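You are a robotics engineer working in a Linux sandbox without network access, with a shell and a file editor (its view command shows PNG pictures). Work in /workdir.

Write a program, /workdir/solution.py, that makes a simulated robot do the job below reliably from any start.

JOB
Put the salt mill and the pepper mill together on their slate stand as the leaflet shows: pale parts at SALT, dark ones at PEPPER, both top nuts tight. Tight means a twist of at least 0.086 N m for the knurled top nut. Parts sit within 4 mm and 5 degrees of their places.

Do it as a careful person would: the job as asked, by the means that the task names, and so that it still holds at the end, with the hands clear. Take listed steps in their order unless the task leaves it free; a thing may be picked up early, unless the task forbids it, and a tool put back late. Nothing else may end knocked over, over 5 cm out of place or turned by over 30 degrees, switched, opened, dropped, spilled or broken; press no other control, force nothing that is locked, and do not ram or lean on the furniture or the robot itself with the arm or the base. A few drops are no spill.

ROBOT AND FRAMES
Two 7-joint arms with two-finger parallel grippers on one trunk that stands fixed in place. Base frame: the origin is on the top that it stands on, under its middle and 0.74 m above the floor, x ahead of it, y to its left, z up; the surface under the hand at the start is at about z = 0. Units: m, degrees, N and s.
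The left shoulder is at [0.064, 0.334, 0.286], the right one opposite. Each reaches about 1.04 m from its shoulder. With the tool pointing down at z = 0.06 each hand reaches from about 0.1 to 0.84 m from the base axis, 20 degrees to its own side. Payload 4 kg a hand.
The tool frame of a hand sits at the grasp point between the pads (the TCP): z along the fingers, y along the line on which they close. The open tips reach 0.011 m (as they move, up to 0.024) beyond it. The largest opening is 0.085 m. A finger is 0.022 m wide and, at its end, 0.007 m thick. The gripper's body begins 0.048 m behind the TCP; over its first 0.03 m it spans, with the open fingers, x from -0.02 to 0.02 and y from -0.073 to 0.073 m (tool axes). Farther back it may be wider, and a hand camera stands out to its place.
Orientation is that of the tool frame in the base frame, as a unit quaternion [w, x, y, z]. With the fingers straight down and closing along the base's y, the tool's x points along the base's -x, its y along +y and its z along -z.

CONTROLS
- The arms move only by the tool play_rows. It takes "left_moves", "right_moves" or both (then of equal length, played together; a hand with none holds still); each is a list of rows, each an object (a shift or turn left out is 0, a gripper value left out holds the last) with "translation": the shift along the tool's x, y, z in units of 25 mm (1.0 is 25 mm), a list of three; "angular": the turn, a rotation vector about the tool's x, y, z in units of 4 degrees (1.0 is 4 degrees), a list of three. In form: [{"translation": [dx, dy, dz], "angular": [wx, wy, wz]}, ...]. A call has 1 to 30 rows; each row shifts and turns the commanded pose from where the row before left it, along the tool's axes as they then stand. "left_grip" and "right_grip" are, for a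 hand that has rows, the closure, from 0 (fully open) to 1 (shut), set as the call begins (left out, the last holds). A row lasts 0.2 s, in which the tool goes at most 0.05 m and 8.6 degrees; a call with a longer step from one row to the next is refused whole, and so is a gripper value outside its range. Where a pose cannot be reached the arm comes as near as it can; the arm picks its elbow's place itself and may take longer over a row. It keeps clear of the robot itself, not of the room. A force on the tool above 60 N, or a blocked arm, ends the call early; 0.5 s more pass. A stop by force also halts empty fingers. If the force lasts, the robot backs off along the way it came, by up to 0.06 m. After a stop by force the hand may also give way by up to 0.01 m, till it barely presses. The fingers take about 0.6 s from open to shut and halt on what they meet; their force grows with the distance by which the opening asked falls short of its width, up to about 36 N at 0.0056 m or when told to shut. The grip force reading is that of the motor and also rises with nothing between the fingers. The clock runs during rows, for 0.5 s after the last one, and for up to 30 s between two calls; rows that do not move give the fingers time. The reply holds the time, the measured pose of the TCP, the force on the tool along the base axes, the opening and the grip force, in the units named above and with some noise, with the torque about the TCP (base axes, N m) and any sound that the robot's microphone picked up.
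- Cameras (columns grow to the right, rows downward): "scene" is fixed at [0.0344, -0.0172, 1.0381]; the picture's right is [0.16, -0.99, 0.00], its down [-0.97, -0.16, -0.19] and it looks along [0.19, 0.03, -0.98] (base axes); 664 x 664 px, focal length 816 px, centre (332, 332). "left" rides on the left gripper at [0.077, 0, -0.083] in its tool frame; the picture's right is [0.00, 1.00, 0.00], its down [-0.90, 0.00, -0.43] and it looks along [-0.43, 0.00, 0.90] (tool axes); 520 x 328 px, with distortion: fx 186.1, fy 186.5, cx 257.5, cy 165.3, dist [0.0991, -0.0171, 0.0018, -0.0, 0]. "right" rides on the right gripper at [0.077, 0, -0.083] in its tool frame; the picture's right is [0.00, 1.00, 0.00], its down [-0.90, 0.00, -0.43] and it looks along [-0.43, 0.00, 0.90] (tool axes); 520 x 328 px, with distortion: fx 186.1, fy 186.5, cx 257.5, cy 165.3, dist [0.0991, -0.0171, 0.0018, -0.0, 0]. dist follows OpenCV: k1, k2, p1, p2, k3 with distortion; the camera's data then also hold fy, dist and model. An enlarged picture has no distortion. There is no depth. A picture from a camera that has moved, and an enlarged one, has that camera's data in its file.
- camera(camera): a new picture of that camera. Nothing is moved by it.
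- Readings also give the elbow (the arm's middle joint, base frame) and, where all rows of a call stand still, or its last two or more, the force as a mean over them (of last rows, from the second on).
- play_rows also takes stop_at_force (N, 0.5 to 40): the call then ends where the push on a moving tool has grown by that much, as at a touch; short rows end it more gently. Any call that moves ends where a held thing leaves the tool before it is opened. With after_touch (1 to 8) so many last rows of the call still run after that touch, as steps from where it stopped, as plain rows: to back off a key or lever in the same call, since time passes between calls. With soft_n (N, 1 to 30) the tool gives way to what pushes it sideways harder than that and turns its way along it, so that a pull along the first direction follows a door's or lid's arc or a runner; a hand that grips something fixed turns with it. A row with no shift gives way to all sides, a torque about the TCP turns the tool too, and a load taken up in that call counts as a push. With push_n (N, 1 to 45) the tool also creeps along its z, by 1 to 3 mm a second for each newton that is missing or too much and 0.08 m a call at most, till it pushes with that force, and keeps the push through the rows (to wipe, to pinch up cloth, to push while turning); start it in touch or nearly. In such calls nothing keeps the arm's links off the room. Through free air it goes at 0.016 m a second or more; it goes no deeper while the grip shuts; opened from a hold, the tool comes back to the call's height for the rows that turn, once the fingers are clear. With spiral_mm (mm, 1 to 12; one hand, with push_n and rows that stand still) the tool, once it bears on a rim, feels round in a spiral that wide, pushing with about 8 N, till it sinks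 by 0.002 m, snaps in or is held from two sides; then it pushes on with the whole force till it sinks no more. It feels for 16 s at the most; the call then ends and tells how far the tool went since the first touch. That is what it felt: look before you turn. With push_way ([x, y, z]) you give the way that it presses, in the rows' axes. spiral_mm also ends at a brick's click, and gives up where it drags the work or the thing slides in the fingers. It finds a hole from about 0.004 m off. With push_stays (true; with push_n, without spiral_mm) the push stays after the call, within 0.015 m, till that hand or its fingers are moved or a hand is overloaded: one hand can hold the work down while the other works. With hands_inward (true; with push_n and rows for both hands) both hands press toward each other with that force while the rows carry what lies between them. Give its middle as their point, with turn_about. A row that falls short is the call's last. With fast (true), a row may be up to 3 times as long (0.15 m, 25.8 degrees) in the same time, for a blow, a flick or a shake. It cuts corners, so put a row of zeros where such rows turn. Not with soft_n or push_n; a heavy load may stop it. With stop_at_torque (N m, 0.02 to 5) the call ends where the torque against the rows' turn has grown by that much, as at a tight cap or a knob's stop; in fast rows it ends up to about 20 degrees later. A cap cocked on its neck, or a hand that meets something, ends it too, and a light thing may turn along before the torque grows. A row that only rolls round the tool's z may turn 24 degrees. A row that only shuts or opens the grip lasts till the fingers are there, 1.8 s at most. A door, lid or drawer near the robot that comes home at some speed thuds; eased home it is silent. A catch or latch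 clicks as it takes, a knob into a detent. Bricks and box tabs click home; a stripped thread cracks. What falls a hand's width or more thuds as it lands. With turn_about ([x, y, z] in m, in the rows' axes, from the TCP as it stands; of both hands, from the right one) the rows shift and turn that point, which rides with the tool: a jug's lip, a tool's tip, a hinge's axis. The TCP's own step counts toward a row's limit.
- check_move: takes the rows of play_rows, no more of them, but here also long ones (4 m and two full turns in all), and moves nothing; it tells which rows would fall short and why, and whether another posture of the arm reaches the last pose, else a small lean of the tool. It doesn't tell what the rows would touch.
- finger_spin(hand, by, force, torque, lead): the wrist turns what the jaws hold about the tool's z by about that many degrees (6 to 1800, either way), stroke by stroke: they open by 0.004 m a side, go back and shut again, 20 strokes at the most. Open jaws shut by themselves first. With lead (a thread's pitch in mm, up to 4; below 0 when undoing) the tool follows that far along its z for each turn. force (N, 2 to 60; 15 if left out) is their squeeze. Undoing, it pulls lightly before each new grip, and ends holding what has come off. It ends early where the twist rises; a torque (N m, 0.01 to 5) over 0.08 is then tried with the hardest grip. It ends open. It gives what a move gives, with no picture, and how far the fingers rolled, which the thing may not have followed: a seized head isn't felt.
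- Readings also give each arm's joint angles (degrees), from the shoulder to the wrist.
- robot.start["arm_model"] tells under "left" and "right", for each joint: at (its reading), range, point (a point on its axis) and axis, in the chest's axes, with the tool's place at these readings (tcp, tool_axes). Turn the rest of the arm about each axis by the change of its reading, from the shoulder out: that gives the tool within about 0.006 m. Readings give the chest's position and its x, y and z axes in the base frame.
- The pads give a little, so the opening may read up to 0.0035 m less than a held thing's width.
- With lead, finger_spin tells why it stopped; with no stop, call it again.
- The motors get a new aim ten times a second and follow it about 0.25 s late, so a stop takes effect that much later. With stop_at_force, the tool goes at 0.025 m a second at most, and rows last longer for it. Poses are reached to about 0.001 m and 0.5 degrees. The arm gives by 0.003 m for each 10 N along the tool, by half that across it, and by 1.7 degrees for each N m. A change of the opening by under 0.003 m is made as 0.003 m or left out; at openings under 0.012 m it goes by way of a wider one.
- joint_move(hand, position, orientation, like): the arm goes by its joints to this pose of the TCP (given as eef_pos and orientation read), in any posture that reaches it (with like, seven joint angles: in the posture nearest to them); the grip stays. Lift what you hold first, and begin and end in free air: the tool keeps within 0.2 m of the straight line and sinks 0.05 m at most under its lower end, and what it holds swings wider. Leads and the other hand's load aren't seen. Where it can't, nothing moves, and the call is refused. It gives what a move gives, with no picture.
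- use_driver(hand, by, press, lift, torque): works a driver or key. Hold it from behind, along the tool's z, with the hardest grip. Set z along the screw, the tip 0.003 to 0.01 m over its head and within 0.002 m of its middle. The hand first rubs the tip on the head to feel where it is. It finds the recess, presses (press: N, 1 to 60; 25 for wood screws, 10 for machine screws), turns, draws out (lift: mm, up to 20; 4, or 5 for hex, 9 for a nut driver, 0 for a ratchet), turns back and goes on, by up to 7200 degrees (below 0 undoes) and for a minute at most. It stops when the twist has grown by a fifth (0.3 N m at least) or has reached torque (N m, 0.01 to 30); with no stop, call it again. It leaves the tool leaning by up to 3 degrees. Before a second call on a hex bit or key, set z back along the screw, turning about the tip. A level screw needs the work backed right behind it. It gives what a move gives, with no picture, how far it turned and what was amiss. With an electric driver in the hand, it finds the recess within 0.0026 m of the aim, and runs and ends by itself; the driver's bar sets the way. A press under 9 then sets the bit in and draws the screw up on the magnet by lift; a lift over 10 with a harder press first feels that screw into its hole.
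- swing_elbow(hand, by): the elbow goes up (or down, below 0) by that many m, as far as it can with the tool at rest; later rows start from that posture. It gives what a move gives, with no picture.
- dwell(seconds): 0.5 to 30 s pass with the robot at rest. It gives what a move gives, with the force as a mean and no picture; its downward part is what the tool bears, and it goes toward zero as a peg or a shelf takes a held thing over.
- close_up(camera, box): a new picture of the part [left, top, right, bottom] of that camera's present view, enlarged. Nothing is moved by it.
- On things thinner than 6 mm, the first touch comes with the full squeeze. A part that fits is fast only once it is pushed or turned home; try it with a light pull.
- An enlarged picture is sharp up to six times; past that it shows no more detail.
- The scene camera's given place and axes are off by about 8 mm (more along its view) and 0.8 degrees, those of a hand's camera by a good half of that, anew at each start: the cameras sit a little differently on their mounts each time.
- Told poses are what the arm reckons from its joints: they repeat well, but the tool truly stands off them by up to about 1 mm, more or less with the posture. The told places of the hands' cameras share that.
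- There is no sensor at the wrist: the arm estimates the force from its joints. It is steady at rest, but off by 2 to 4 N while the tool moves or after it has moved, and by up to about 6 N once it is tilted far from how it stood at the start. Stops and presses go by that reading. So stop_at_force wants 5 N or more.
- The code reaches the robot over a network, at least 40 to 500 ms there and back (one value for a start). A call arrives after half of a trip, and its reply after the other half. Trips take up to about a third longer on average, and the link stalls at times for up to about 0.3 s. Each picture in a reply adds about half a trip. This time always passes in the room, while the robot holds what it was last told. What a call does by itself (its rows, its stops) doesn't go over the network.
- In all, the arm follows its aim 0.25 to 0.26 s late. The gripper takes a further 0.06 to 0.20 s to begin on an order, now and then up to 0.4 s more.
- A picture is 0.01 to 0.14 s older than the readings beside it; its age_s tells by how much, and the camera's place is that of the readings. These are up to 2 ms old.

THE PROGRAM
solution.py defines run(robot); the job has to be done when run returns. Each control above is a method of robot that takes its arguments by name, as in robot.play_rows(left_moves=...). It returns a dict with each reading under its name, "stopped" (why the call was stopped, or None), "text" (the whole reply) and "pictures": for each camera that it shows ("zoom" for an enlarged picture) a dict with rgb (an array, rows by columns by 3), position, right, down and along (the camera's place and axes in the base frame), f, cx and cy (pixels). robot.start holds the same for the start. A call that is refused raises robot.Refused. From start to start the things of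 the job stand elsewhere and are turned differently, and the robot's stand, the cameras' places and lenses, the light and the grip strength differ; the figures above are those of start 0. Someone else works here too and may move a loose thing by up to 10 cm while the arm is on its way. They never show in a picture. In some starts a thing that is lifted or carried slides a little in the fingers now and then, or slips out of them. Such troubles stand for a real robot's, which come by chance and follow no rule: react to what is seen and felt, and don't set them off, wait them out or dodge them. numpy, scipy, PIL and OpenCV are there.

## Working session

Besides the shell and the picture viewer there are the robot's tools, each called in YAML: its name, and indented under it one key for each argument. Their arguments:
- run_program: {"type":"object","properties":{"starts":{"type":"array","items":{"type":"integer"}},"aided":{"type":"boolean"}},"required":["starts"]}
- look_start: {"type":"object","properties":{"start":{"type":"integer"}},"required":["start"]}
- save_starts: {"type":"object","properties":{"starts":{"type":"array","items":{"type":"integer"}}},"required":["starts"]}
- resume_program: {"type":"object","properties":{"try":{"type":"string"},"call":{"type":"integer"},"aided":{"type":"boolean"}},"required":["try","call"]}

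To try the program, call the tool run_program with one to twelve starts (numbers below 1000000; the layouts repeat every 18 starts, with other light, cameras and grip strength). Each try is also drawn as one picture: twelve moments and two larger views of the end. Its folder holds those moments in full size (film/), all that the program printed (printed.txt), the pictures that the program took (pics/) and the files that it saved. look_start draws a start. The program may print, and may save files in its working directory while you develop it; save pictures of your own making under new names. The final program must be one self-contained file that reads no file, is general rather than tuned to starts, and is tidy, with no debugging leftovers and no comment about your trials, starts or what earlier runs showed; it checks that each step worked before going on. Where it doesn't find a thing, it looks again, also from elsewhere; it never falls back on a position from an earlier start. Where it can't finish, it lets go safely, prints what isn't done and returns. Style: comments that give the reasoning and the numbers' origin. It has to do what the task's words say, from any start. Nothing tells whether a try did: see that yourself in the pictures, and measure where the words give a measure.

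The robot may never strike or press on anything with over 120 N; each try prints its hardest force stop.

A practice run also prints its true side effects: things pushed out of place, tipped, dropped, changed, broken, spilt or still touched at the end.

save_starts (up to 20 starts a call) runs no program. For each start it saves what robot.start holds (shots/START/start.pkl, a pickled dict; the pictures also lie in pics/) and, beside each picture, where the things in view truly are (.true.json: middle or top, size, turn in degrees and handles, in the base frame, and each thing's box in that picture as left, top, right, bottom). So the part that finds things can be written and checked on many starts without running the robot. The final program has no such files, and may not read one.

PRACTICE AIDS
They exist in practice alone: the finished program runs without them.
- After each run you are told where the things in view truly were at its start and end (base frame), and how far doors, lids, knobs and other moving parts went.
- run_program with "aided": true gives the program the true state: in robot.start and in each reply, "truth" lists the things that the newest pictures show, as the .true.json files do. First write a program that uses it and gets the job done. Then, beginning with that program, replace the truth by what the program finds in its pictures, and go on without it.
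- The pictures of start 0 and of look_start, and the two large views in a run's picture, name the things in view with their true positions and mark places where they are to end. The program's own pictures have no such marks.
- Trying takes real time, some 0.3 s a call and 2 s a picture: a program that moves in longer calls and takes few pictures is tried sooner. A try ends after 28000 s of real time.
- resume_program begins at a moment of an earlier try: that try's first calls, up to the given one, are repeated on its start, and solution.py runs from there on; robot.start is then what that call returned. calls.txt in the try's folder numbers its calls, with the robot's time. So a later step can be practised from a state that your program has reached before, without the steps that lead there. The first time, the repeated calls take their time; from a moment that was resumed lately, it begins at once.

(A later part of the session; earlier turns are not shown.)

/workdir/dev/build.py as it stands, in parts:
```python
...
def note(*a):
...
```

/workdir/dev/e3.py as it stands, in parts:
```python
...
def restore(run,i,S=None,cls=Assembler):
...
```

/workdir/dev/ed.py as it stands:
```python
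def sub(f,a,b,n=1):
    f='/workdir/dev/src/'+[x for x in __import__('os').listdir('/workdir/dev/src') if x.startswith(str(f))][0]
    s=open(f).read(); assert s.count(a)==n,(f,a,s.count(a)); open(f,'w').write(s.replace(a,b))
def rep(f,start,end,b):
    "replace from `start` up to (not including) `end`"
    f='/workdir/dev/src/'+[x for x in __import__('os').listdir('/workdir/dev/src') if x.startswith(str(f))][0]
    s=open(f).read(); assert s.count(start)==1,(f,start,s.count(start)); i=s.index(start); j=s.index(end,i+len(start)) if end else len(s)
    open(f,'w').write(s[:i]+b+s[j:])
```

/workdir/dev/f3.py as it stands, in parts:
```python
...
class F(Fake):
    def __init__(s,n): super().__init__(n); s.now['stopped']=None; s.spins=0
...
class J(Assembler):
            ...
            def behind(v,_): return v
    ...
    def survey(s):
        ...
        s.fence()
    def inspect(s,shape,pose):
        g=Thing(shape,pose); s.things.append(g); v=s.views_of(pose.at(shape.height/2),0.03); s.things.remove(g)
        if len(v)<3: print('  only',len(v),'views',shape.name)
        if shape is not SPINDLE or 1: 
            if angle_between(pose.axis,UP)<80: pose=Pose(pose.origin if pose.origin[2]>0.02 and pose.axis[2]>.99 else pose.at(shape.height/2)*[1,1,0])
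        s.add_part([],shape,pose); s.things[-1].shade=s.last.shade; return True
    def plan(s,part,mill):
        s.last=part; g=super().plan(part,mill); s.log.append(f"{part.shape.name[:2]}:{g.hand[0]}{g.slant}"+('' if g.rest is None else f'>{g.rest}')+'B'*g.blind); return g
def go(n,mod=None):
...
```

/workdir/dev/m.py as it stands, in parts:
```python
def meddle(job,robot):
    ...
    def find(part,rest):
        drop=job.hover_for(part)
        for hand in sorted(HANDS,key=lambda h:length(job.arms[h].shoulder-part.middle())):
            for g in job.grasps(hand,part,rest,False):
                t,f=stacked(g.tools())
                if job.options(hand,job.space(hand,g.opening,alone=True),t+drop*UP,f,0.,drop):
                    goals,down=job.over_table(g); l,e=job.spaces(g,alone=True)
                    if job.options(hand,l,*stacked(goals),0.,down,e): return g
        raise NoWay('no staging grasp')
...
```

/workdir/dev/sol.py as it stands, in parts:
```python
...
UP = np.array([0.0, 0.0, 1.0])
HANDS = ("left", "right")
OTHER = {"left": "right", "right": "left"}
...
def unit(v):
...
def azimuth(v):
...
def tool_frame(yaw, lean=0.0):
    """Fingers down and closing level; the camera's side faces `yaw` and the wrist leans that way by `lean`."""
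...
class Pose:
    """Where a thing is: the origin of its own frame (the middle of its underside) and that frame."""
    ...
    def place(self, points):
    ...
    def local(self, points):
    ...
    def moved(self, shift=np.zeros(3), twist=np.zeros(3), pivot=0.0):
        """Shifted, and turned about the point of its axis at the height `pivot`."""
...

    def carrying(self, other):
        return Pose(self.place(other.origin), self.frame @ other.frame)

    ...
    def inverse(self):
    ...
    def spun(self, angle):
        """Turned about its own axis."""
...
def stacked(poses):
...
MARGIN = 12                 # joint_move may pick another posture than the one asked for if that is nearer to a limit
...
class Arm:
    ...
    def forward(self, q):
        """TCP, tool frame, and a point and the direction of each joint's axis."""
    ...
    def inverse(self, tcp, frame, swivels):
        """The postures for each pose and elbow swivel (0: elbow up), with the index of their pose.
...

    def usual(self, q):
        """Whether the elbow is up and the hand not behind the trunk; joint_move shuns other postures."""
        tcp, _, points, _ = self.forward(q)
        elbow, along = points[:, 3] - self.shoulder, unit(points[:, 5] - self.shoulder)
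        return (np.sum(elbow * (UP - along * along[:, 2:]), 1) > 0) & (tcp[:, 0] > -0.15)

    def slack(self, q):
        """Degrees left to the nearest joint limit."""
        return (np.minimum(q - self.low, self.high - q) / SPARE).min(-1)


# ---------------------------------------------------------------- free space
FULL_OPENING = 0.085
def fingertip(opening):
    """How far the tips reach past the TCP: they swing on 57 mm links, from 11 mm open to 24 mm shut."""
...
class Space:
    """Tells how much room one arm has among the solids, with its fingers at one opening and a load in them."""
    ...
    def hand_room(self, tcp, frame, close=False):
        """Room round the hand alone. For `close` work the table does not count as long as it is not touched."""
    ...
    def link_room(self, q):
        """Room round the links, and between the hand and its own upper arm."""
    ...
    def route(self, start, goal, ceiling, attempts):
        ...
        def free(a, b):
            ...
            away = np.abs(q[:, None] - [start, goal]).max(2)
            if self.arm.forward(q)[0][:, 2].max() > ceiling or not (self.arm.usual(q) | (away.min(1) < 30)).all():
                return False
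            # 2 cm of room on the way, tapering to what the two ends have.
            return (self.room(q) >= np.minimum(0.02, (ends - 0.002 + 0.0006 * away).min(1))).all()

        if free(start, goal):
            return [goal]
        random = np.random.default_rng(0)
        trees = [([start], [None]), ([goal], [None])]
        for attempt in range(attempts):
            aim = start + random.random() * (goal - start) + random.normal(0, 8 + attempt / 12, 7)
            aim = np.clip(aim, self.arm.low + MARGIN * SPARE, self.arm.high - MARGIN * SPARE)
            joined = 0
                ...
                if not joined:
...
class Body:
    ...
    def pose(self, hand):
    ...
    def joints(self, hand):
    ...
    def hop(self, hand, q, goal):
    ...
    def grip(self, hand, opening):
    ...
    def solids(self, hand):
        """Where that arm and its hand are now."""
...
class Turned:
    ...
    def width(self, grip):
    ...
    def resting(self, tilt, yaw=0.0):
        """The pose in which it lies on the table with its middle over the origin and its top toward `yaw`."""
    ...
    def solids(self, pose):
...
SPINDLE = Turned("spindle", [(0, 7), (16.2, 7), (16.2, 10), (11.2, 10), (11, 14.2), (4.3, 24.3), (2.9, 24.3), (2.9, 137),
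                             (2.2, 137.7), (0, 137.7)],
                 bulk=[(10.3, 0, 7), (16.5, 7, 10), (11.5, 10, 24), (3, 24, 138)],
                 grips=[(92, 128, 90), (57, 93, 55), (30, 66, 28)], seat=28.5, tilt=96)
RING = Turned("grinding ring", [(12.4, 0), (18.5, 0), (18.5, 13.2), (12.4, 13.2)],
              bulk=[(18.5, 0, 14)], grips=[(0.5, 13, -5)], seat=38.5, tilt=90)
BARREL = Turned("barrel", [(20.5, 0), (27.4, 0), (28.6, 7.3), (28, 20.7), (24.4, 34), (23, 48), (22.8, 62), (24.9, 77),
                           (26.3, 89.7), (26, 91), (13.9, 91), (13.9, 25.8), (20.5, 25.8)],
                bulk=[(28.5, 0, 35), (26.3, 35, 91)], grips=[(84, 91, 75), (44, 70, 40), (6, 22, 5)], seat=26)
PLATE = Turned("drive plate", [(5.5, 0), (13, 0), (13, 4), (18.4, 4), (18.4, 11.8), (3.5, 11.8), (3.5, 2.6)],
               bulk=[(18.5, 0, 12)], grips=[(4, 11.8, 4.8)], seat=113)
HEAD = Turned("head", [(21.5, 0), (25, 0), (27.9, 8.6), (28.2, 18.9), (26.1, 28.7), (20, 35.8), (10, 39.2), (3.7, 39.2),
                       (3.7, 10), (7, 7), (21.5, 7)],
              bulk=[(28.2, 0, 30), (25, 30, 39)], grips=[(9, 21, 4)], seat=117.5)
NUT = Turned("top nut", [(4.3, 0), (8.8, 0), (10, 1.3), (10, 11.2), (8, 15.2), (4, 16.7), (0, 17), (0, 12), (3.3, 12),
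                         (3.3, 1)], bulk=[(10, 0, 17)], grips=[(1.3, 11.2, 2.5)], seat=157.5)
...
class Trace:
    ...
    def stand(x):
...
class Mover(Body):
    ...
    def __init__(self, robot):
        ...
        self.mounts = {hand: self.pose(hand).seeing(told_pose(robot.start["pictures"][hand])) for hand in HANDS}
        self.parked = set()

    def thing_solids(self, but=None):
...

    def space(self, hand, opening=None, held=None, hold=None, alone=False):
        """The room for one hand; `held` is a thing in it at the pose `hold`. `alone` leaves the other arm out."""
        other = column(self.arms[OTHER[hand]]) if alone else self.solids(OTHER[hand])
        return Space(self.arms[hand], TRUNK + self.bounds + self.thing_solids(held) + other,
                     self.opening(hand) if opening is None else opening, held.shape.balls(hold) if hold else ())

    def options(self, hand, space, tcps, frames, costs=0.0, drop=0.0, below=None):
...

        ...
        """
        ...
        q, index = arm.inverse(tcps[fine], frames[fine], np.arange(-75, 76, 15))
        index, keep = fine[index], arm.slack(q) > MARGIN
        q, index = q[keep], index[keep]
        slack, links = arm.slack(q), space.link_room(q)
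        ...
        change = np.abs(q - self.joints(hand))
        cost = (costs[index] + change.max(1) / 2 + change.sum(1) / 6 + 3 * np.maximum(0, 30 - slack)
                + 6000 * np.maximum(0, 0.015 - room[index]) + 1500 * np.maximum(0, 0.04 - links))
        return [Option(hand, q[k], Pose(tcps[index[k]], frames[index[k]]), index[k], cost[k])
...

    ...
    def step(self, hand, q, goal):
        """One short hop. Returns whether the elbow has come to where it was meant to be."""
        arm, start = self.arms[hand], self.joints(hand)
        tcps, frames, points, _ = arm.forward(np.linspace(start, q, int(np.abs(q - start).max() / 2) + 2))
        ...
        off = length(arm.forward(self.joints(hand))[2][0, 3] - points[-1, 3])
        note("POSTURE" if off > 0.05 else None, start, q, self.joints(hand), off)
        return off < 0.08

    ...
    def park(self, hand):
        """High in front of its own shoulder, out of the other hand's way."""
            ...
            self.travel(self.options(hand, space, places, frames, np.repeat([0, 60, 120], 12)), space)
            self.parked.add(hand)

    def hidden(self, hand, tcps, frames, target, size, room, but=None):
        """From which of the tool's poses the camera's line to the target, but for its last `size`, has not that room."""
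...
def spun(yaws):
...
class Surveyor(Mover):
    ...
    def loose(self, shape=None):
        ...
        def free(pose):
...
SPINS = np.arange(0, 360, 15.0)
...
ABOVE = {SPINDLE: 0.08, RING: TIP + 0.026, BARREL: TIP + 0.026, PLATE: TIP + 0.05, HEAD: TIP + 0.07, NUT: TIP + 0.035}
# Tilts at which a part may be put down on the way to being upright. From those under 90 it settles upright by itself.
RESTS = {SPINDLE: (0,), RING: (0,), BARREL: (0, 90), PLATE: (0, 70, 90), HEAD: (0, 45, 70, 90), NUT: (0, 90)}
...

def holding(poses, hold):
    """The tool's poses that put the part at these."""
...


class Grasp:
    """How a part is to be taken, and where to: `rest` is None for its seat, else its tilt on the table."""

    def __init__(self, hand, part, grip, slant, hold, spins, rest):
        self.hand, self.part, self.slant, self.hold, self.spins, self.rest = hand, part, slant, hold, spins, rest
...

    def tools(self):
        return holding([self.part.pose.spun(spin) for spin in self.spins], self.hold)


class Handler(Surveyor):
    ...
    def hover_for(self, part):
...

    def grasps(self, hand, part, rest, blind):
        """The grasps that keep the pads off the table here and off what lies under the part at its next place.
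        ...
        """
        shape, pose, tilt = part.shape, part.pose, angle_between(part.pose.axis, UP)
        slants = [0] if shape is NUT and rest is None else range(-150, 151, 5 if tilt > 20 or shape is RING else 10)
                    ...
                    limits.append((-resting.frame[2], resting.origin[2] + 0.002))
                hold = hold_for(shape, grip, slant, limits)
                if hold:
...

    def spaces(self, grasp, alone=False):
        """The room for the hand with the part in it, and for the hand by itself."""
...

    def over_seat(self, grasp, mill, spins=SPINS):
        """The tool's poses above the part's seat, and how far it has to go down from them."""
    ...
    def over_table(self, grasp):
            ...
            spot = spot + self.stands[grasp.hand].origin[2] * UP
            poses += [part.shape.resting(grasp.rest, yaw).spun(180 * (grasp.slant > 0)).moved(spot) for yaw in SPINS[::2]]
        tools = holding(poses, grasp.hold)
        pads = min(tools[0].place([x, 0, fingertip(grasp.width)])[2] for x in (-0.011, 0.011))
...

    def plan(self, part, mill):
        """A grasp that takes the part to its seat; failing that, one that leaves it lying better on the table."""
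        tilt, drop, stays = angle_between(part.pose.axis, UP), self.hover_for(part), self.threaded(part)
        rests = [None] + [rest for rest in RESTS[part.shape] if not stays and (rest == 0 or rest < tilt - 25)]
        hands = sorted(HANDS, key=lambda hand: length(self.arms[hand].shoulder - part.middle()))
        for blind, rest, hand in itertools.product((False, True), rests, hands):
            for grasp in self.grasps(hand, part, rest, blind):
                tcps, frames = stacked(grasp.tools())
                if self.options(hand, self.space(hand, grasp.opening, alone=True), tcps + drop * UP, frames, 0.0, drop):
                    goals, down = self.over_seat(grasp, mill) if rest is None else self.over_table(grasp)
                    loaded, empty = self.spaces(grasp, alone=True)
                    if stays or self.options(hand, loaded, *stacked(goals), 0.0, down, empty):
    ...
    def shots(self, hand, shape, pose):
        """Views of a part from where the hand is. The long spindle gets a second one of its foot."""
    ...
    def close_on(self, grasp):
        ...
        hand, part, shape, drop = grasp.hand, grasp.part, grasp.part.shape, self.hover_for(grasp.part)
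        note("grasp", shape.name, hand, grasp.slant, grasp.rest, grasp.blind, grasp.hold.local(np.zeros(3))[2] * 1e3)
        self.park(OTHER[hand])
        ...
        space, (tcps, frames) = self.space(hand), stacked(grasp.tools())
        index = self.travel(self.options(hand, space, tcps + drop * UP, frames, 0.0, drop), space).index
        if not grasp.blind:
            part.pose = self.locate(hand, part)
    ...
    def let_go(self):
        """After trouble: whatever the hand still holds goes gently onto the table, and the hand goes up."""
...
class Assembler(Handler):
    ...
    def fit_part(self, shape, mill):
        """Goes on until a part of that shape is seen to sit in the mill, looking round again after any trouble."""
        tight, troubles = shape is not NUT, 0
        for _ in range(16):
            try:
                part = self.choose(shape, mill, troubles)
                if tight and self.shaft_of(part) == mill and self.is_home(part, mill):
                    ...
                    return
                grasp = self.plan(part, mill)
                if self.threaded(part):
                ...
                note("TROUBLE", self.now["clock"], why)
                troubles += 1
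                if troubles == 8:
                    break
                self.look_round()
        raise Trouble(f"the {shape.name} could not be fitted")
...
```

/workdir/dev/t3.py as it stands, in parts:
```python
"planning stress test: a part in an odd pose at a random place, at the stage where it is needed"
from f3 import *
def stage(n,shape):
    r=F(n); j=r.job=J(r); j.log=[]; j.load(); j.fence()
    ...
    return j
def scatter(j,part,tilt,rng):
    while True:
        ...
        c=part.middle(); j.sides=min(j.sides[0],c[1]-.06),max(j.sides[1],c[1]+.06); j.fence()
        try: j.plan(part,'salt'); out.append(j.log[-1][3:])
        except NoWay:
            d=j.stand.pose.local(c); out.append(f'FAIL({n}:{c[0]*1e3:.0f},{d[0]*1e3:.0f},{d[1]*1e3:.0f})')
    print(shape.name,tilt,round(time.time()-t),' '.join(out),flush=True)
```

```bash
cd /workdir/dev; python3 - <<'EOF'
from ed import *
rep(85,'''# Tilts at which a part may be put down''','''def holding''','''# Tilts at which a part may be put down on the way to being upright. From those under 80 it settles upright by itself.
RESTS = {SPINDLE: (0, 96), RING: (0, 90), BARREL: (0, 90, 180), PLATE: (0, 70, 90, 180), HEAD: (0, 45, 70, 100, 180),
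         NUT: (0, 90, 180)}
# Ways to grasp, from the surest to those for tight places: whether something may hide the part from the hand's camera,
# how much wider than the part the fingers open, and how far the pads are set off sideways.
MANNERS = [(False, 0.024, 0), (True, 0.024, 0)] + [(True, 0.012, aside) for aside in (0, 0.007, -0.007)]


def hold_for(shape, grip, slant, limits, offset):
    """The part's pose in the tool frame, with the tool at `slant` to its axis; None if the pads cannot hold it so.

    Of the pads, 22 by 37 mm, as much as possible lies on the band `grip`. `limits` are pairs of a direction in the
    part's frame and how far that way from the part's origin the pads may reach.
    """
    frame, middle, band = tool_frame(0, slant), grip[:2].mean(), np.linspace(grip[0], grip[1], 11)[:, None]
    asides = [offset] if offset else np.arange(-9, 9.1, 0.5) / 1000
    aside, deep = (a.ravel() for a in np.meshgrid(asides, np.arange(-2, 22.1, 0.5) / 1000))
    across, along = aside + (band - middle) * frame[2, 0], deep - (band - middle) * frame[2, 2]
    margin = np.minimum(np.minimum(along, 0.037 - along), 0.011 - np.abs(across))
    quality = np.clip(margin / 0.005, 0, 1).mean(0) - 2 * np.abs(deep - 0.016) - 2 * np.abs(aside)
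    fine = margin.max(0) > 0.003
    for way, room in limits:
        x, _, z = way @ frame
        fine &= middle * way[2] + 0.011 * abs(x) - aside * x + deep * z <= room + 1e-6
    if not fine.any():
        return None
    best = np.argmax(quality + 9 * fine)
    return Pose(middle * UP - frame @ [aside[best], 0, fingertip(shape.width(grip)) - deep[best]], frame).inverse()


''')
rep(85,'''    def __init__(self, hand, part, grip, slant, hold, spins, rest):''','''    def tools''','''    def __init__(self, hand, part, grip, slant, hold, spins, rest, play):
        self.hand, self.part, self.slant, self.hold, self.spins, self.rest = hand, part, slant, hold, spins, rest
        self.width = part.shape.width(grip)
        self.opening = min(self.width + play, FULL_OPENING)
        self.hidden = np.zeros(len(spins), bool)        # for each spin: whether the part is hidden from the hand's camera

''')
rep(85,'''    def grasps(self, hand, part, rest, blind):''','''        shape, pose, tilt =''','''    def grasps(self, hand, part, rest, blind, play, offset):
        """The grasps that keep the pads off the table here and off what lies under the part at its next place."""
''')
rep(85,'''                hold = hold_for(shape, grip, slant, limits)''','''    def spaces''','''                hold = hold_for(shape, grip, slant, limits, offset)
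                if hold:
                    grasp = Grasp(hand, part, grip, slant, hold, SPINS[fine], rest, play)
                    tcps, tools = stacked(grasp.tools())
                    hidden = self.hidden(hand, tcps + self.hover_for(part) * UP, tools, part.middle(), 0.025, 0.003, part)
                    grasp.spins, grasp.hidden = grasp.spins[blind | ~hidden], hidden[blind | ~hidden]
                    if len(grasp.spins):
                        yield grasp

''')
sub(85,'''        self.hidden = np.zeros(len(spins), bool)        # for''','''        self.hidden = None          # for''')
sub(85,'''if not stays and (rest == 0 or rest < tilt - 25)]''','''if not stays and rest < tilt + 15]''')
sub(85,'''        for blind, rest, hand in itertools.product((False, True), rests, hands):
            for grasp in self.grasps(hand, part, rest, blind):''','''        for manner, rest, hand in itertools.product(MANNERS, rests, hands):
            for grasp in self.grasps(hand, part, rest, *manner):''')
sub(85,'''one that leaves it lying better on the table."""''','''one that leaves it less tilted or in more room."""''')
sub(85,'''grasp.slant, grasp.rest, grasp.blind,''','''grasp.slant, grasp.rest, grasp.hidden.any(),''')
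sub(85,'''frames, 0.0, drop), space).index
        if not grasp.blind:''','''frames, 100.0 * grasp.hidden, drop), space).index
        if not grasp.hidden[index]:''')
EOF
sed -i "s/+'B'\*g.blind/+'B'*bool(g.hidden.any())+'T'*bool(g.opening-g.width<0.013)/; s/    def inspect(s,shape,pose):/    def inspect(s,shape,pose):/" f3.py
sed -i "s/job.grasps(hand,part,rest,False)/job.grasps(hand,part,rest,*MANNERS[0])/" m.py
python3 - <<'EOF'
s=open('/workdir/dev/t3.py').read()
s=s.replace("""        try: j.plan(part,'salt'); out.append(j.log[-1][3:])
        except NoWay:
            d=j.stand.pose.local(c); out.append(f'FAIL({n}:{c[0]*1e3:.0f},{d[0]*1e3:.0f},{d[1]*1e3:.0f})')
""","""        j.choose=lambda sh,m,a:[p for p in j.loose(sh) if p is not other][0]; other=j.loose(shape)[1]
        try:
            with contextlib.redirect_stdout(io.StringIO()) as f: j.fit_part(shape,'salt')
            out.append(','.join(x[3:] for x in j.log))
        except Trouble as w:
            d=j.stand.pose.local(c); out.append(','.join(x[3:] for x in j.log[:4])+f'FAIL({n}:{c[0]*1e3:.0f},{d[0]*1e3:.0f},{d[1]*1e3:.0f} {f.getvalue().split(": ")[-1][-32:-16]})')
""").replace("from f3 import *","from f3 import *\nimport io,contextlib")
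open('/workdir/dev/t3.py','w').write(s)
EOF
python3 build.py -
(timeout 570 python3 t3.py "[(BARREL,90),(BARREL,180),(PLATE,0),(PLATE,180),(SPINDLE,96)]" 1 12 > /tmp/a0.txt &  timeout 570 python3 t3.py "[(HEAD,102),(HEAD,180),(NUT,0),(NUT,90),(NUT,180),(RING,90)]" 2 12 > /tmp/a4.txt; wait); cat /tmp/a0.txt /tmp/a4.txt
```

```text
barrel 90 54 l45 r-45 r-50 l-45 l-35 r-45 l-70 l-70 l-45 l-70 r-45 r-45
barrel 180 68 l-135>90,l-45 l-135>90,r-50 l-135>90,r-75FAIL(6:221,-27,200 e is no free way) l-135>90,l-45 l-135>90,r-60 l-135>90,r-45 l-135>90,l-55 l-135>90,r-75 l-135>90,l-35 l-135>90,l-110>90,l-105>90,r-75FAIL(4:321,73,281 e is no free way) l-135>90,l-45 r-135>90,l-45
drive plate 0 21 l0 l0 l0 l-10 l-10 l0 r-10 l-10 l0 l0 l0 r-20
drive plate 180 43 r-145>90,l-50 l-145>90,l-75 l-145>90,l-85 l-145>90,l50 FAIL(4:266,18,132 annot be reached) l-145>90,l50 r-145>90BTFAIL(14:159,-89,17 e is no free way) l-145>90,l45 FAIL(5:106,-92,66 annot be reached) r-150>90,l50 FAIL(14:178,-70,40 annot be reached) r-145>90,l45
spindle 96 94 l-50 r65FAIL(13:321,73,-146 e is no free way) r50 FAIL(15:277,29,107 annot be reached) r50 l-50 r-50 l-65FAIL(10:398,150,324 e is no free way) l-110>96,r-75 l-50 l-50 r-70
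head 102 84 l-105>45,r-10 l60 l50 r-55 r65 r-85T l-75 r-50 r-70 l-80FAIL(14:179,-69,-162 e is no free way) r-100>45,r-10 FAIL(15:156,-92,-11 annot be reached)
head 180 42 r125>70,r0 FAIL(1:155,-93,-22 annot be reached) r125>70,r-20 r125>70,r0 r-130>70,r0 r125>70,r-20 r-135>70,r-20 r125>70,r0 r125>70,r-10 r125>70,r0 r125>70,r-10 r125>70,l0
top nut 0 19 l0 l0 l0 FAIL(12:312,64,47 annot be reached) l10>0,l0 l0 l10>0,l0 r0 l0 l10>0BT,l0 l0 l-40>0,l0
top nut 90 44 FAIL(0:262,64,7 annot be reached) l-90>90,l-90>90,l-90>90,l-90>90FAIL(10:225,-23,200 ) r-50>0TFAIL(11:164,-84,46 e is no free way) l25>0FAIL(15:153,-95,-25 e is no free way) FAIL(7:345,97,92 annot be reached) l45>0,l0 l-65>0,l0 l-45>0,l0 l-65>0,l0 FAIL(11:185,-63,69 annot be reached) l-45>0,l0 l-45>0,l0
top nut 180 81 l-135>90,l50>0,l0 l-135>90,l-65>0,l0 r-145>90,r50>0,l0 l-135>90,r-65>0,r0 l-140>90,r50>0,l0 l-135>90,l-90>90,l-90>90,l-90>90FAIL(12:422,174,115 ) FAIL(6:188,-60,40 annot be reached) l-135>90,l-90>90,r-65>0,l0 r-145>90,l50>0,l0 r-135>90,l-65>0,l0 FAIL(4:309,61,-9 annot be reached) l-135>90,l-65>0,l0
grinding ring 90 97 r-90>90T,r-90>90,r-90>90,r-90>90FAIL(7:270,22,-137 ) l-65 r-45 r-45 FAIL(14:339,91,-89 annot be reached) FAIL(7:395,147,-170 annot be reached) r125>90,r-65 r45 r-75 r-135>90,r-100>90,r-70 FAIL(10:155,-93,-15 annot be reached) FAIL(3:289,41,134 annot be reached)
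```

```bash
cd /workdir/dev; tail -12 ../runs/024_start30/notes.txt | cut -c1-200; tail -6 ../runs/024_start30/calls.txt | cut -c1-260; cat > t2.py <<'EOF'
from e3 import *
S=shots('024_start30'); j,S=restore('024_start30',len(S)-1,S); print(S[-1]['tag'],S[-1]['hand'],S[-1]['grasp'] and S[-1]['grasp'][:2])
for h in HANDS:
    q=j.joints(h)[None]; sp=j.space(h); a=j.arms[h]; t,f,p,_=a.forward(q)
    print(h,q,t,'room',sp.hand_room(t,f),sp.link_room(q),'usual',a.usual(q),'slack',a.slack(q),p[0,3])
EOF
python3 t2.py
```

```text
still leaflet 0.69 1.0
still block 0.8 1.0
still top nut 0.67 1.0
likely top nut [319.44, -483.63, 12.45] 53.97 0.75
inspect top nut [0.0, 0.0, 0.0] 0.0 []
likely top nut [325.07, 123.6, 9.49] 8.34 0.66
inspect top nut [0.5, -0.04, -0.72] 0.54 [(96, 0.74), (156, 0.64), (30, 0.64), (113, 0.62), (170, 0.58)]
grasp top nut left 40 0 False 23.69
TROUBLE 1149.3 there is no free way
survey failed there is no free way
survey failed there is no free way
survey failed there is no free way
514 1141.7 s joint_move
515 1143.9 s joint_move
516 1144.2 s close_up
517 1147.0 s joint_move
518 1149.3 s joint_move
519 1149.7 s close_up
views_of right None
left [[-4.5  0.9 -2.5 88.5  0.  90.6  1.9]] [[0.38 0.34 0.4 ]] room [0.05] [0.05] usual [ True] slack [26.4] [0.07 0.34 0.71]
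right [[-150.5  -58.1  144.9   63.2    9.1   80.2  -56.9]] [[0.36 0.12 0.11]] room [0.06] [0.11] usual [ True] slack [24.5] [ 0.36 -0.14  0.51]
```

```bash
cd /workdir/dev; cat >> t2.py <<'EOF'
import time
route=Space.route
def r2(s,a,b,c,n):
    t=time.time(); p=route(s,a,b,c,n); 
    q=a+np.linspace(0,1,30)[:,None]*(b-a)
    print(' ',b.round(),n,p is not None and len(p),round(time.time()-t,1),'room',s.room(q).min().round(3),'usual',s.arm.usual(q).all(),'top',s.arm.forward(q)[0][:,2].max().round(2)); return p
Space.route=r2
j.parked={'left'}
print(j.sides, [ (t.shape.name,t.middle()) for t in j.loose()])
try: j.park('right')
except Trouble as w: print(w)
EOF
python3 t2.py | tail -22; grep -B3 -A3 "^5[01][0-9] " ../runs/024_start30/calls.txt | tail -0
```

```text
views_of right None
left [[-4.5  0.9 -2.5 88.5  0.  90.6  1.9]] [[0.38 0.34 0.4 ]] room [0.05] [0.05] usual [ True] slack [26.4] [0.07 0.34 0.71]
right [[-150.5  -58.1  144.9   63.2    9.1   80.2  -56.9]] [[0.36 0.12 0.11]] room [0.06] [0.11] usual [ True] slack [24.5] [ 0.36 -0.14  0.51]
(np.float64(-0.33937580024926095), np.float64(0.18359722073188522)) [('top nut', array([ 0.33, -0.23,  0.01])), ('top nut', array([0.33, 0.12, 0.01]))]
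  [-13.   2.   0.  88.  -0.  91. -47.] 0 False 0.0 room -0.209 usual False top 0.54
  [-13.   2.   0.  88.  -0.  91. -17.] 0 False 0.0 room -0.22 usual False top 0.54
  [ -12.    2.    0.   88.   -0.   91. -107.] 0 False 0.0 room -0.214 usual False top 0.54
  [-13.   2.   0.  88.  -0.  91.  13.] 0 False 0.0 room -0.223 usual False top 0.54
  [ -12.    2.    0.   88.   -0.   91. -137.] 0 False 0.0 room -0.213 usual False top 0.54
  [-12.   2.   0.  88.  -0.  91.  43.] 0 False 0.0 room -0.215 usual False top 0.54
  [-12.   2.   0.  88.  -0.  91.  73.] 0 False 0.0 room -0.206 usual False top 0.54
  [-13.   2.   0.  88.  -0.  91. -47.] 600 False 2.4 room -0.209 usual False top 0.54
  [-13.   2.   0.  88.  -0.  91. -17.] 600 False 2.0 room -0.22 usual False top 0.54
  [ -12.    2.    0.   88.   -0.   91. -107.] 600 False 1.6 room -0.214 usual False top 0.54
  [-13.   2.   0.  88.  -0.  91.  13.] 600 False 1.9 room -0.223 usual False top 0.54
  [ 54.  34. 116.  89. -31. 105. 148.] 600 False 2.0 room -0.217 usual False top 0.47
  [ 73.  25. 112.  90. -24.  99. 157.] 600 False 2.1 room -0.237 usual False top 0.45
there is no free way
```

```bash
cd /workdir/dev; python3 - <<'EOF'
from ed import *
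sub(30,'''        random = np.random.default_rng(0)
''','''        # With the upper arm raised, the shoulder's two swivel joints can turn against each other without moving the hand.
        swivels = np.isin(range(7), (0, 2))
        for via in (np.where(swivels, start, goal), np.where(swivels, goal, start)) if attempts else ():
            if free(start, via) and free(via, goal):
                return [via, goal]
        random = np.random.default_rng(0)
''')
sub(70,'''        cost = (costs[index] + change.max(1) / 2 + change.sum(1) / 6 + 3 * np.maximum(0, 30 - slack)
''','''        wound = np.maximum(0, np.abs(q[:, 0]) + np.abs(q[:, 2]) - 180)      # the same posture can be had with less twist
        cost = (costs[index] + change.max(1) / 2 + change.sum(1) / 6 + 3 * np.maximum(0, 30 - slack) + 2 * wound
''')
rep(70,'''        """One short hop.''','''        arm, start''','''        """One short hop. Returns whether the arm has come to about the posture that was meant."""
''')
rep(70,'''        note("POSTURE" if''','''    def carry''','''        note("POSTURE" if off > 0.05 or np.abs(self.joints(hand) - q).max() > 25 else None, start, q, self.joints(hand), off)
        return off < 0.08 and np.abs(self.joints(hand) - q).max() < 45

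''')
s=open('t3.py').read()
s=s.replace("""            d=j.stand.pose.local(c);""","""            if os.environ.get('W'): out.append('<'+' '.join(j.where)+'>')
            d=j.stand.pose.local(c);""").replace("def scatter","""def spy(j):
    tr=j.travel; j.where=[]
    def travel(o,*a):
        try: return tr(o,*a)
        except NoWay: j.where=[sys._getframe(k).f_code.co_name for k in(1,2,3)]+[str(len(o))]+([str(j.joints(o[0].hand).round()),str(o[0].q.round())] if o else []); raise
    j.travel=travel
def scatter""").replace("        j.choose=","        spy(j); j.choose=")
open('t3.py','w').write(s)
EOF
python3 build.py -; python3 t2.py | tail -3; export W=1
(timeout 570 python3 t3.py "[(BARREL,90),(BARREL,180),(PLATE,0),(PLATE,180),(SPINDLE,96)]" 1 12 > /tmp/a0.txt &  timeout 570 python3 t3.py "[(HEAD,102),(HEAD,180),(NUT,0),(NUT,90)]" 2 12 > /tmp/a4.txt; wait); cat /tmp/a0.txt /tmp/a4.txt | grep -oE "^[a-z ]+ [0-9]+|<[^>]*> [^ ]*FAIL\([^)]*\)" | grep -v "be reached"
```

```text
  [-127.  -26.  -77.   86.  -25.   99.  108.] 600 False 1.9 room -0.107 usual False top 0.68
  [ 66.  34. 118.  90. -31. 105. 108.] 600 False 2.1 room -0.225 usual False top 0.47
there is no free way
barrel 90
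barrel 180
<carry bring put_on 4 [78. 51.  0. 72. 16. 63. 64.] [ -41.  -79. -100.   97.   -1.   58.  -94.]> l-135>90,r-75FAIL(6:221,-27,200 e is no free way)
<close_on pick fit_part 0> l-135>90,l-110>90,l-105>90,r-75FAIL(4:321,73,281 e is no free way)
drive plate 0
drive plate 180
spindle 96
<carry bring put_on 0> r65FAIL(13:321,73,-146 e is no free way)
<carry bring put_on 0> l-65FAIL(10:398,150,324 e is no free way)
head 102
<close_on pick fit_part 0> l-80FAIL(14:179,-69,-162 e is no free way)
head 180
top nut 0
top nut 90
<> l-90>90,l-90>90,l-90>90,l-90>90FAIL(10:225,-23,200 )
<close_on pick fit_part 0> r-50>0TFAIL(11:164,-84,46 e is no free way)
<close_on pick fit_part 2 [ -2.   1.   0.  89.   0.  90. 122.] [ -58.  -89. -106.   53.  -19.  103. -110.]> l25>0FAIL(15:153,-95,-25 e is no free way)
```

```bash
cd /workdir/dev; cat > t2.py <<'EOF'
from e3 import *
S=shots('024_start30'); j,S=restore('024_start30',len(S)-1,S)
a=j.joints('right'); b=np.array([-13.,2,0,88,0,91,-47]); sp=j.space('right'); via=np.where(np.isin(range(7),(0,2)),a,b)
for s,e in((a,via),(via,b)):
    for q in np.linspace(s,e,7):
        t,f,p,_=sp.arm.forward(q); print(q.round(),t[0],sp.hand_room(t,f),sp.link_room(q[None]),sp.arm.usual(q))
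EOF
python3 t2.py
```

```text
[-150.  -58.  145.   63.    9.   80.  -57.] [0.36 0.12 0.11] [0.06] [0.11] [ True]
[-150.  -48.  145.   67.    8.   82.  -55.] [0.34 0.11 0.19] [0.1] [0.15] [ True]
[-150.  -38.  145.   71.    6.   84.  -54.] [0.32 0.09 0.25] [0.11] [0.15] [ True]
[-150.  -28.  145.   76.    5.   86.  -52.] [0.29 0.07 0.31] [0.25] [0.14] [ True]
[-150.  -18.  145.   80.    3.   87.  -50.] [0.25 0.04 0.36] [0.26] [0.13] [ True]
[-150.   -8.  145.   84.    2.   89.  -49.] [0.22 0.01 0.39] [0.22] [0.13] [ True]
[-150.    2.  145.   88.    0.   91.  -47.] [ 0.18 -0.03  0.42] [0.18] [0.11] [ True]
[-150.    2.  145.   88.    0.   91.  -47.] [ 0.18 -0.03  0.42] [0.18] [0.11] [ True]
[-128.    2.  121.   88.    0.   91.  -47.] [-0.08 -0.03  0.41] [-0.02] [-0.01] [ True]
[-105.    2.   97.   88.    0.   91.  -47.] [-0.25 -0.23  0.41] [0.17] [0.09] [False]
[-82.   2.  72.  88.   0.  91. -47.] [-0.23 -0.49  0.4 ] [-0.05] [-0.05] [False]
[-59.   2.  48.  88.   0.  91. -47.] [-0.03 -0.65  0.4 ] [-0.22] [-0.2] [ True]
[-36.   2.  24.  88.   0.  91. -47.] [ 0.23 -0.61  0.4 ] [-0.2] [-0.17] [ True]
[-13.   2.   0.  88.   0.  91. -47.] [ 0.38 -0.4   0.4 ] [0.01] [0.05] [ True]
```

```bash
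cd /workdir/dev; cat > t2.py <<'EOF'
from e3 import *
S=shots('024_start30')
for d in S[-8:]: print(d['tag'],d['hand'],np.round(d['now']['right_joint angles']),d['now']['clock'],d['target'])
j,S=restore('024_start30',len(S)-1,S); print(j.arms['right'].signs,j.arms['left'].signs,j.arms['right'].low,j.arms['right'].high)
import collections
for p in sorted(glob.glob('/workdir/runs/02[34]*/shots.pkl')):
    S=shots(p.split('/')[3]); Q=np.array([d['now'][d['hand']+'_joint angles'] for d in S]); w=Q[:,0]-Q[:,2]
    print(p.split('/')[3],w.min().round(),w.max().round(),(np.abs(w)>180).sum(),(np.abs(Q[:,0])+np.abs(Q[:,2])>200).sum(),len(S))
EOF
python3 t2.py; tail -16 ../runs/024_start30/calls.txt | tr '\n' ';'
```

```text
overview right [-73. -31. -34. 121. -17.  86. -76.] 1079.7 [ 0.24 -0.3   0.02]
overview right [-140.  -17.   36.  123.    8.   86.   -8.] 1091.3 [ 0.05 -0.3   0.02]
overview right [-139.  -25.   53.  122.   29.   87.   33.] 1094.9 [ 0.05 -0.1   0.02]
overview right [-138.   14.  144.  121.    7.   67.  100.] 1102.8 [ 0.24 -0.1   0.02]
overview right [-162.  -16.  133.   99.   28.   73.   77.] 1105.7 [ 0.43 -0.1   0.02]
views_of right [-128.  -48.  140.   89.   58.   71.   47.] 1138.7 [0.33 0.12 0.01]
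views_of right [-142.  -50.  140.   78.   33.   72.   -2.] 1143.9 [0.33 0.12 0.01]
views_of right [-150.  -58.  145.   63.    9.   80.  -57.] 1149.3 [0.33 0.12 0.01]
[ 1.  1. -1.  1. -1.  1. -1.] [-1.  1.  1.  1.  1.  1.  1.] [-175. -126. -175.    2. -175. -117. -175.] [175. 126. 175. 145. 175. 117. 175.]
023_start10 -32.0 126.0 0 7 116
023_start11 -24.0 117.0 0 2 116
023_start13 -47.0 119.0 0 2 118
023_start17 -47.0 122.0 0 16 116
023_start19 -2.0 118.0 0 3 133
023_start5 -2.0 117.0 0 13 115
024_start20 -61.0 178.0 0 12 193
024_start21 -46.0 189.0 1 22 197
024_start24 -283.0 231.0 10 80 585
024_start26 -48.0 198.0 1 31 261
024_start27 -67.0 195.0 2 32 207
024_start30 -295.0 112.0 6 20 136
504 1094.9 s joint_move;505 1095.2 s close_up;506 1098.2 s joint_move;507 1100.7 s joint_move;508 1102.8 s joint_move;509 1103.2 s close_up;510 1105.7 s joint_move;511 1106.0 s close_up;512 1138.7 s joint_move;513 1139.0 s close_up;514 1141.7 s joint_move;515 1143.9 s joint_move;516 1144.2 s close_up;517 1147.0 s joint_move;518 1149.3 s joint_move;519 1149.7 s close_up;
```

```bash
cd /workdir/dev; python3 - <<'EOF'
from ed import *
rep(30,'''        # With the upper arm raised,''','''        random = np''','')
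rep(70,'''        wound = np''','''                + 6000 * np.maximum(0, 0.015 - room[index])''','''        cost = (costs[index] + change.max(1) / 2 + change.sum(1) / 6 + 3 * np.maximum(0, 30 - slack)
''')
sub(70,'''        index, keep = fine[index], arm.slack(q) > MARGIN
''','''        index, keep = fine[index], (arm.slack(q) > MARGIN) & arm.usual(q)
''')
rep(20,'''    def usual(self, q):''','''    def slack''','''    def usual(self, q):
        """Whether the elbow is up and the hand not behind the trunk, as joint_move wants it.

        Nor may the shoulder's two swivel joints add up to half a turn: the only way back would lead round behind.
        """
        tcp, _, points, _ = self.forward(q)
        elbow, along = points[:, 3] - self.shoulder, unit(points[:, 5] - self.shoulder)
        return ((np.sum(elbow * (UP - along * along[:, 2:]), 1) > 0) & (tcp[:, 0] > -0.15)
                & (np.abs(q[:, [0, 2]] @ self.signs[[0, 2]]) < 165))

''')
# plan against the parked other arm
rep(70,'''    def space(self, hand, opening=None''','''        return Space(''','''    def space(self, hand, opening=None, held=None, hold=None, later=False):
        """The room for one hand; `held` is a thing in it at the pose `hold`. `later` counts the other arm as parked."""
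        other = self.berths[OTHER[hand]] if later else self.solids(OTHER[hand])
''')
sub(70,'''        self.parked = set()
''','''        self.parked, self.berths = set(), {}        # the hands that are parked; where each arm was when last parked
''')
sub(70,'''            self.parked.add(hand)
''','''            self.parked.add(hand)
            self.berths[hand] = self.solids(hand)
''')
rep(85,'''    def spaces(self, grasp, alone=False):''','''    def over_seat''','''    def spaces(self, grasp, later=False):
        """The room for the hand with the part in it, and for the hand by itself."""
        return (self.space(grasp.hand, grasp.opening, grasp.part, grasp.hold, later),
                self.space(grasp.hand, grasp.opening, grasp.part, None, later))

''')
sub(85,'self.space(hand, grasp.opening, alone=True)','self.space(hand, grasp.opening, later=True)')
sub(85,'self.spaces(grasp, alone=True)','self.spaces(grasp, later=True)')
rep(85,'''    def plan(self, part, mill):''','''        tilt, drop, stays''','''    def plan(self, part, mill, failed):
        """A grasp that takes the part to its seat; failing that, one that leaves it less tilted or in more room.

        Grasps like those in `failed` are offered last.
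        """
''')
sub(85,'''        for manner, rest, hand in itertools.product(MANNERS, rests, hands):''','''        failed = [(grasp.rest, grasp.hand) for grasp in failed]
        for manner, rest, hand in sorted(itertools.product(MANNERS, rests, hands), key=lambda way: failed.count(way[1:])):''')
sub(85,'''            poses += [part.shape.resting(grasp.rest, yaw).spun(180 * (grasp.slant > 0)).moved(spot) for yaw in SPINS[::2]]
''','''            yaws = SPINS[::2]
            if abs(abs(grasp.slant) - grasp.rest) < 25 and 45 < grasp.rest < 135:
                # Left lying, it is easiest to stand up next if its top points to the shoulder.
                yaws = azimuth(self.arms[grasp.hand].shoulder - spot) + np.arange(-60, 61, 30)
            poses += [part.shape.resting(grasp.rest, yaw).spun(180 * (grasp.slant > 0)).moved(spot) for yaw in yaws]
''')
sub(90,'''        tight, troubles = shape is not NUT, 0
        for _ in range(16):
            try:
''','''        tight, troubles, failed = shape is not NUT, 0, []
        for _ in range(16):
            grasp = None
            try:
''')
sub(90,'self.plan(part, mill)','self.plan(part, mill, failed)')
sub(90,'''                troubles += 1
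''','''                troubles += 1
                if grasp and isinstance(why, NoWay):
                    failed.append(grasp)
''')
EOF
sed -i "s/def plan(s,part,mill):/def plan(s,part,mill,f):/; s/super().plan(part,mill)/super().plan(part,mill,f)/" f3.py; sed -i 's/alone=True/later=True/g' m.py
python3 - <<'EOF'
s=open('/workdir/dev/t3.py').read()
s=s.replace("        spy(j); j.choose=","        j.look_round=lambda:(j.let_go(),(j.grasp is None and len(j.loose(shape))<2 and j.inspect(shape,j.last.pose)),j.survey()); spy(j); j.choose=")
open('/workdir/dev/t3.py','w').write(s)
EOF
python3 build.py -; export W=1
(timeout 570 python3 t3.py "[(BARREL,90),(BARREL,180),(PLATE,0),(PLATE,180),(SPINDLE,96)]" 1 12 > /tmp/a0.txt &  timeout 570 python3 t3.py "[(HEAD,102),(HEAD,180),(NUT,0),(NUT,90)]" 2 12 > /tmp/a4.txt; wait); cat /tmp/a0.txt /tmp/a4.txt | sed 's/ annot be reached//g'
```

```text
barrel 90 48 l45 r-45 r-50 l-45 l-35 r-45 l-70 l-70 l-45 l-70 r-45 r-45
barrel 180 99 l-135>90,l-45 l-135>90,r-60 l-135>90,r-75,l-85 l-135>90,l-45 l-135>90,r-60 l-135>90,r-45 l-135>90,l-55 l-135>90,r-90 l-135>90,l-35 l-135>90,l-110>90,r-70 l-135>90,l-45 r-135>90,l-45
drive plate 0 17 l0 l0 l0 l-10 l-10 l0 r-10 l-10 l0 l0 l0 r-20
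drive plate 180 123 r-145>90,l-50 l-145>90,l-75 l-145>90,l-85 l-145>90,l50 <> FAIL(4:266,18,132) l-145>90,l50 <> FAIL(14:159,-89,17) l-145>90,l45 <> FAIL(5:106,-92,66) r-150>90,l50 <> FAIL(14:178,-70,40) r-145>90,l45
spindle 96 219 l-50 r65,l45 r50 <> FAIL(15:277,29,107) r50 l-50 r-50 l-65,l0 l-110>96,r-85,l-10 l-50 l-50 r-70
head 102 212 l-105>45,r-10 l60 l50 r-55 r65 r-85T l-75 r-50 r-70 l-85 r-100>45,r-10 <> FAIL(15:156,-92,-11)
head 180 92 r125>70,r0 <> FAIL(1:155,-93,-22) r125>70,r-20 r125>70,r0 r-130>70,r0 r125>70,r-20 r-135>70,r-20 r125>70,r0 r125>70,r-10 r125>70,r0 r125>70,r-10 r125>70,l0
top nut 0 39 l0 l0 l0 <> FAIL(12:312,64,47) l10>0,l0 l0 l10>0,l0 r0 l0 l10>0BT,l0 l0 l-40>0,l0
top nut 90 135 <> FAIL(0:262,64,7) l-90>90,l-45>0,l0 r-65>0T,l0 l25>0,r-95>90,r50>0,l0 <> FAIL(7:345,97,92) l45>0,l0 l-65>0,l0 l-45>0,l0 l-65>0,l0 <> FAIL(11:185,-63,69) l-45>0,l0 l-45>0,l0
```

```bash
cd /workdir/dev; ls; wc -l src/*.py; cat build.py; ls /workdir
```

```text
__pycache__
aid.py
b1.py
b2.py
b3.py
base.py
bench.pkl
bench_s.pkl
build.py
c1.py
c2.py
cal.pkl
d0.py
d1.py
d2.py
d3.py
d4.py
d5.py
d6.py
d7.py
e1.py
e2.py
e3.py
e4.py
e5.py
e6.py
e7.py
ed.py
f1.py
f2.py
f3.py
fake.py
k.py
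m.py
mont.py
o1.py
o2.py
ov.py
p1.py
pr.sh
sh.py
sol.py
src
t1.py
t2.py
t3.py
t4.py
t5.py
t6.py
t7.py
t8.py
t9.py
   135 src/10_geom.py
    96 src/20_arm.py
   172 src/30_space.py
    79 src/40_body.py
   154 src/50_shapes.py
   291 src/60_vision.py
   114 src/65_scan.py
   185 src/70_mover.py
   290 src/80_survey.py
   263 src/85_grasp.py
   241 src/90_job.py
  2020 total
"build.py: final file; build.py - : only sol.py; build.py a.py b.py: dev build with note() calls"
import sys,glob,ast
src=''.join(open(f).read() for f in sorted(glob.glob('/workdir/dev/src/*.py')))
NOTE='''
def note(*a):
    if a[0] is None: return
    print(*[np.round(np.asarray(x,float),2).tolist() if isinstance(x,(np.ndarray,np.floating,float)) else x for x in a],file=LOG[0],flush=True)
LOG=[None]
'''
open('/workdir/dev/sol.py','w').write(src+NOTE)
if len(sys.argv)<2:
    L=src.split('\n')
    for n in ast.walk(ast.parse(src)):
        if isinstance(n,ast.Expr) and isinstance(n.value,ast.Call) and getattr(n.value.func,'id','')=='note':
            for i in range(n.lineno-1,n.end_lineno): L[i]=None
    src='\n'.join(l for l in L if l is not None); compile(src,'s','exec')
else: src+=NOTE+'\n'+''.join(open('/workdir/dev/'+f).read()+'\n' for f in sys.argv[1:] if f!='-')
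if sys.argv[1:2]!=['-']: open('/workdir/solution.py','w').write(src.rstrip()+'\n')
dev
pics
runs
shots
solution.py
start0
v
```

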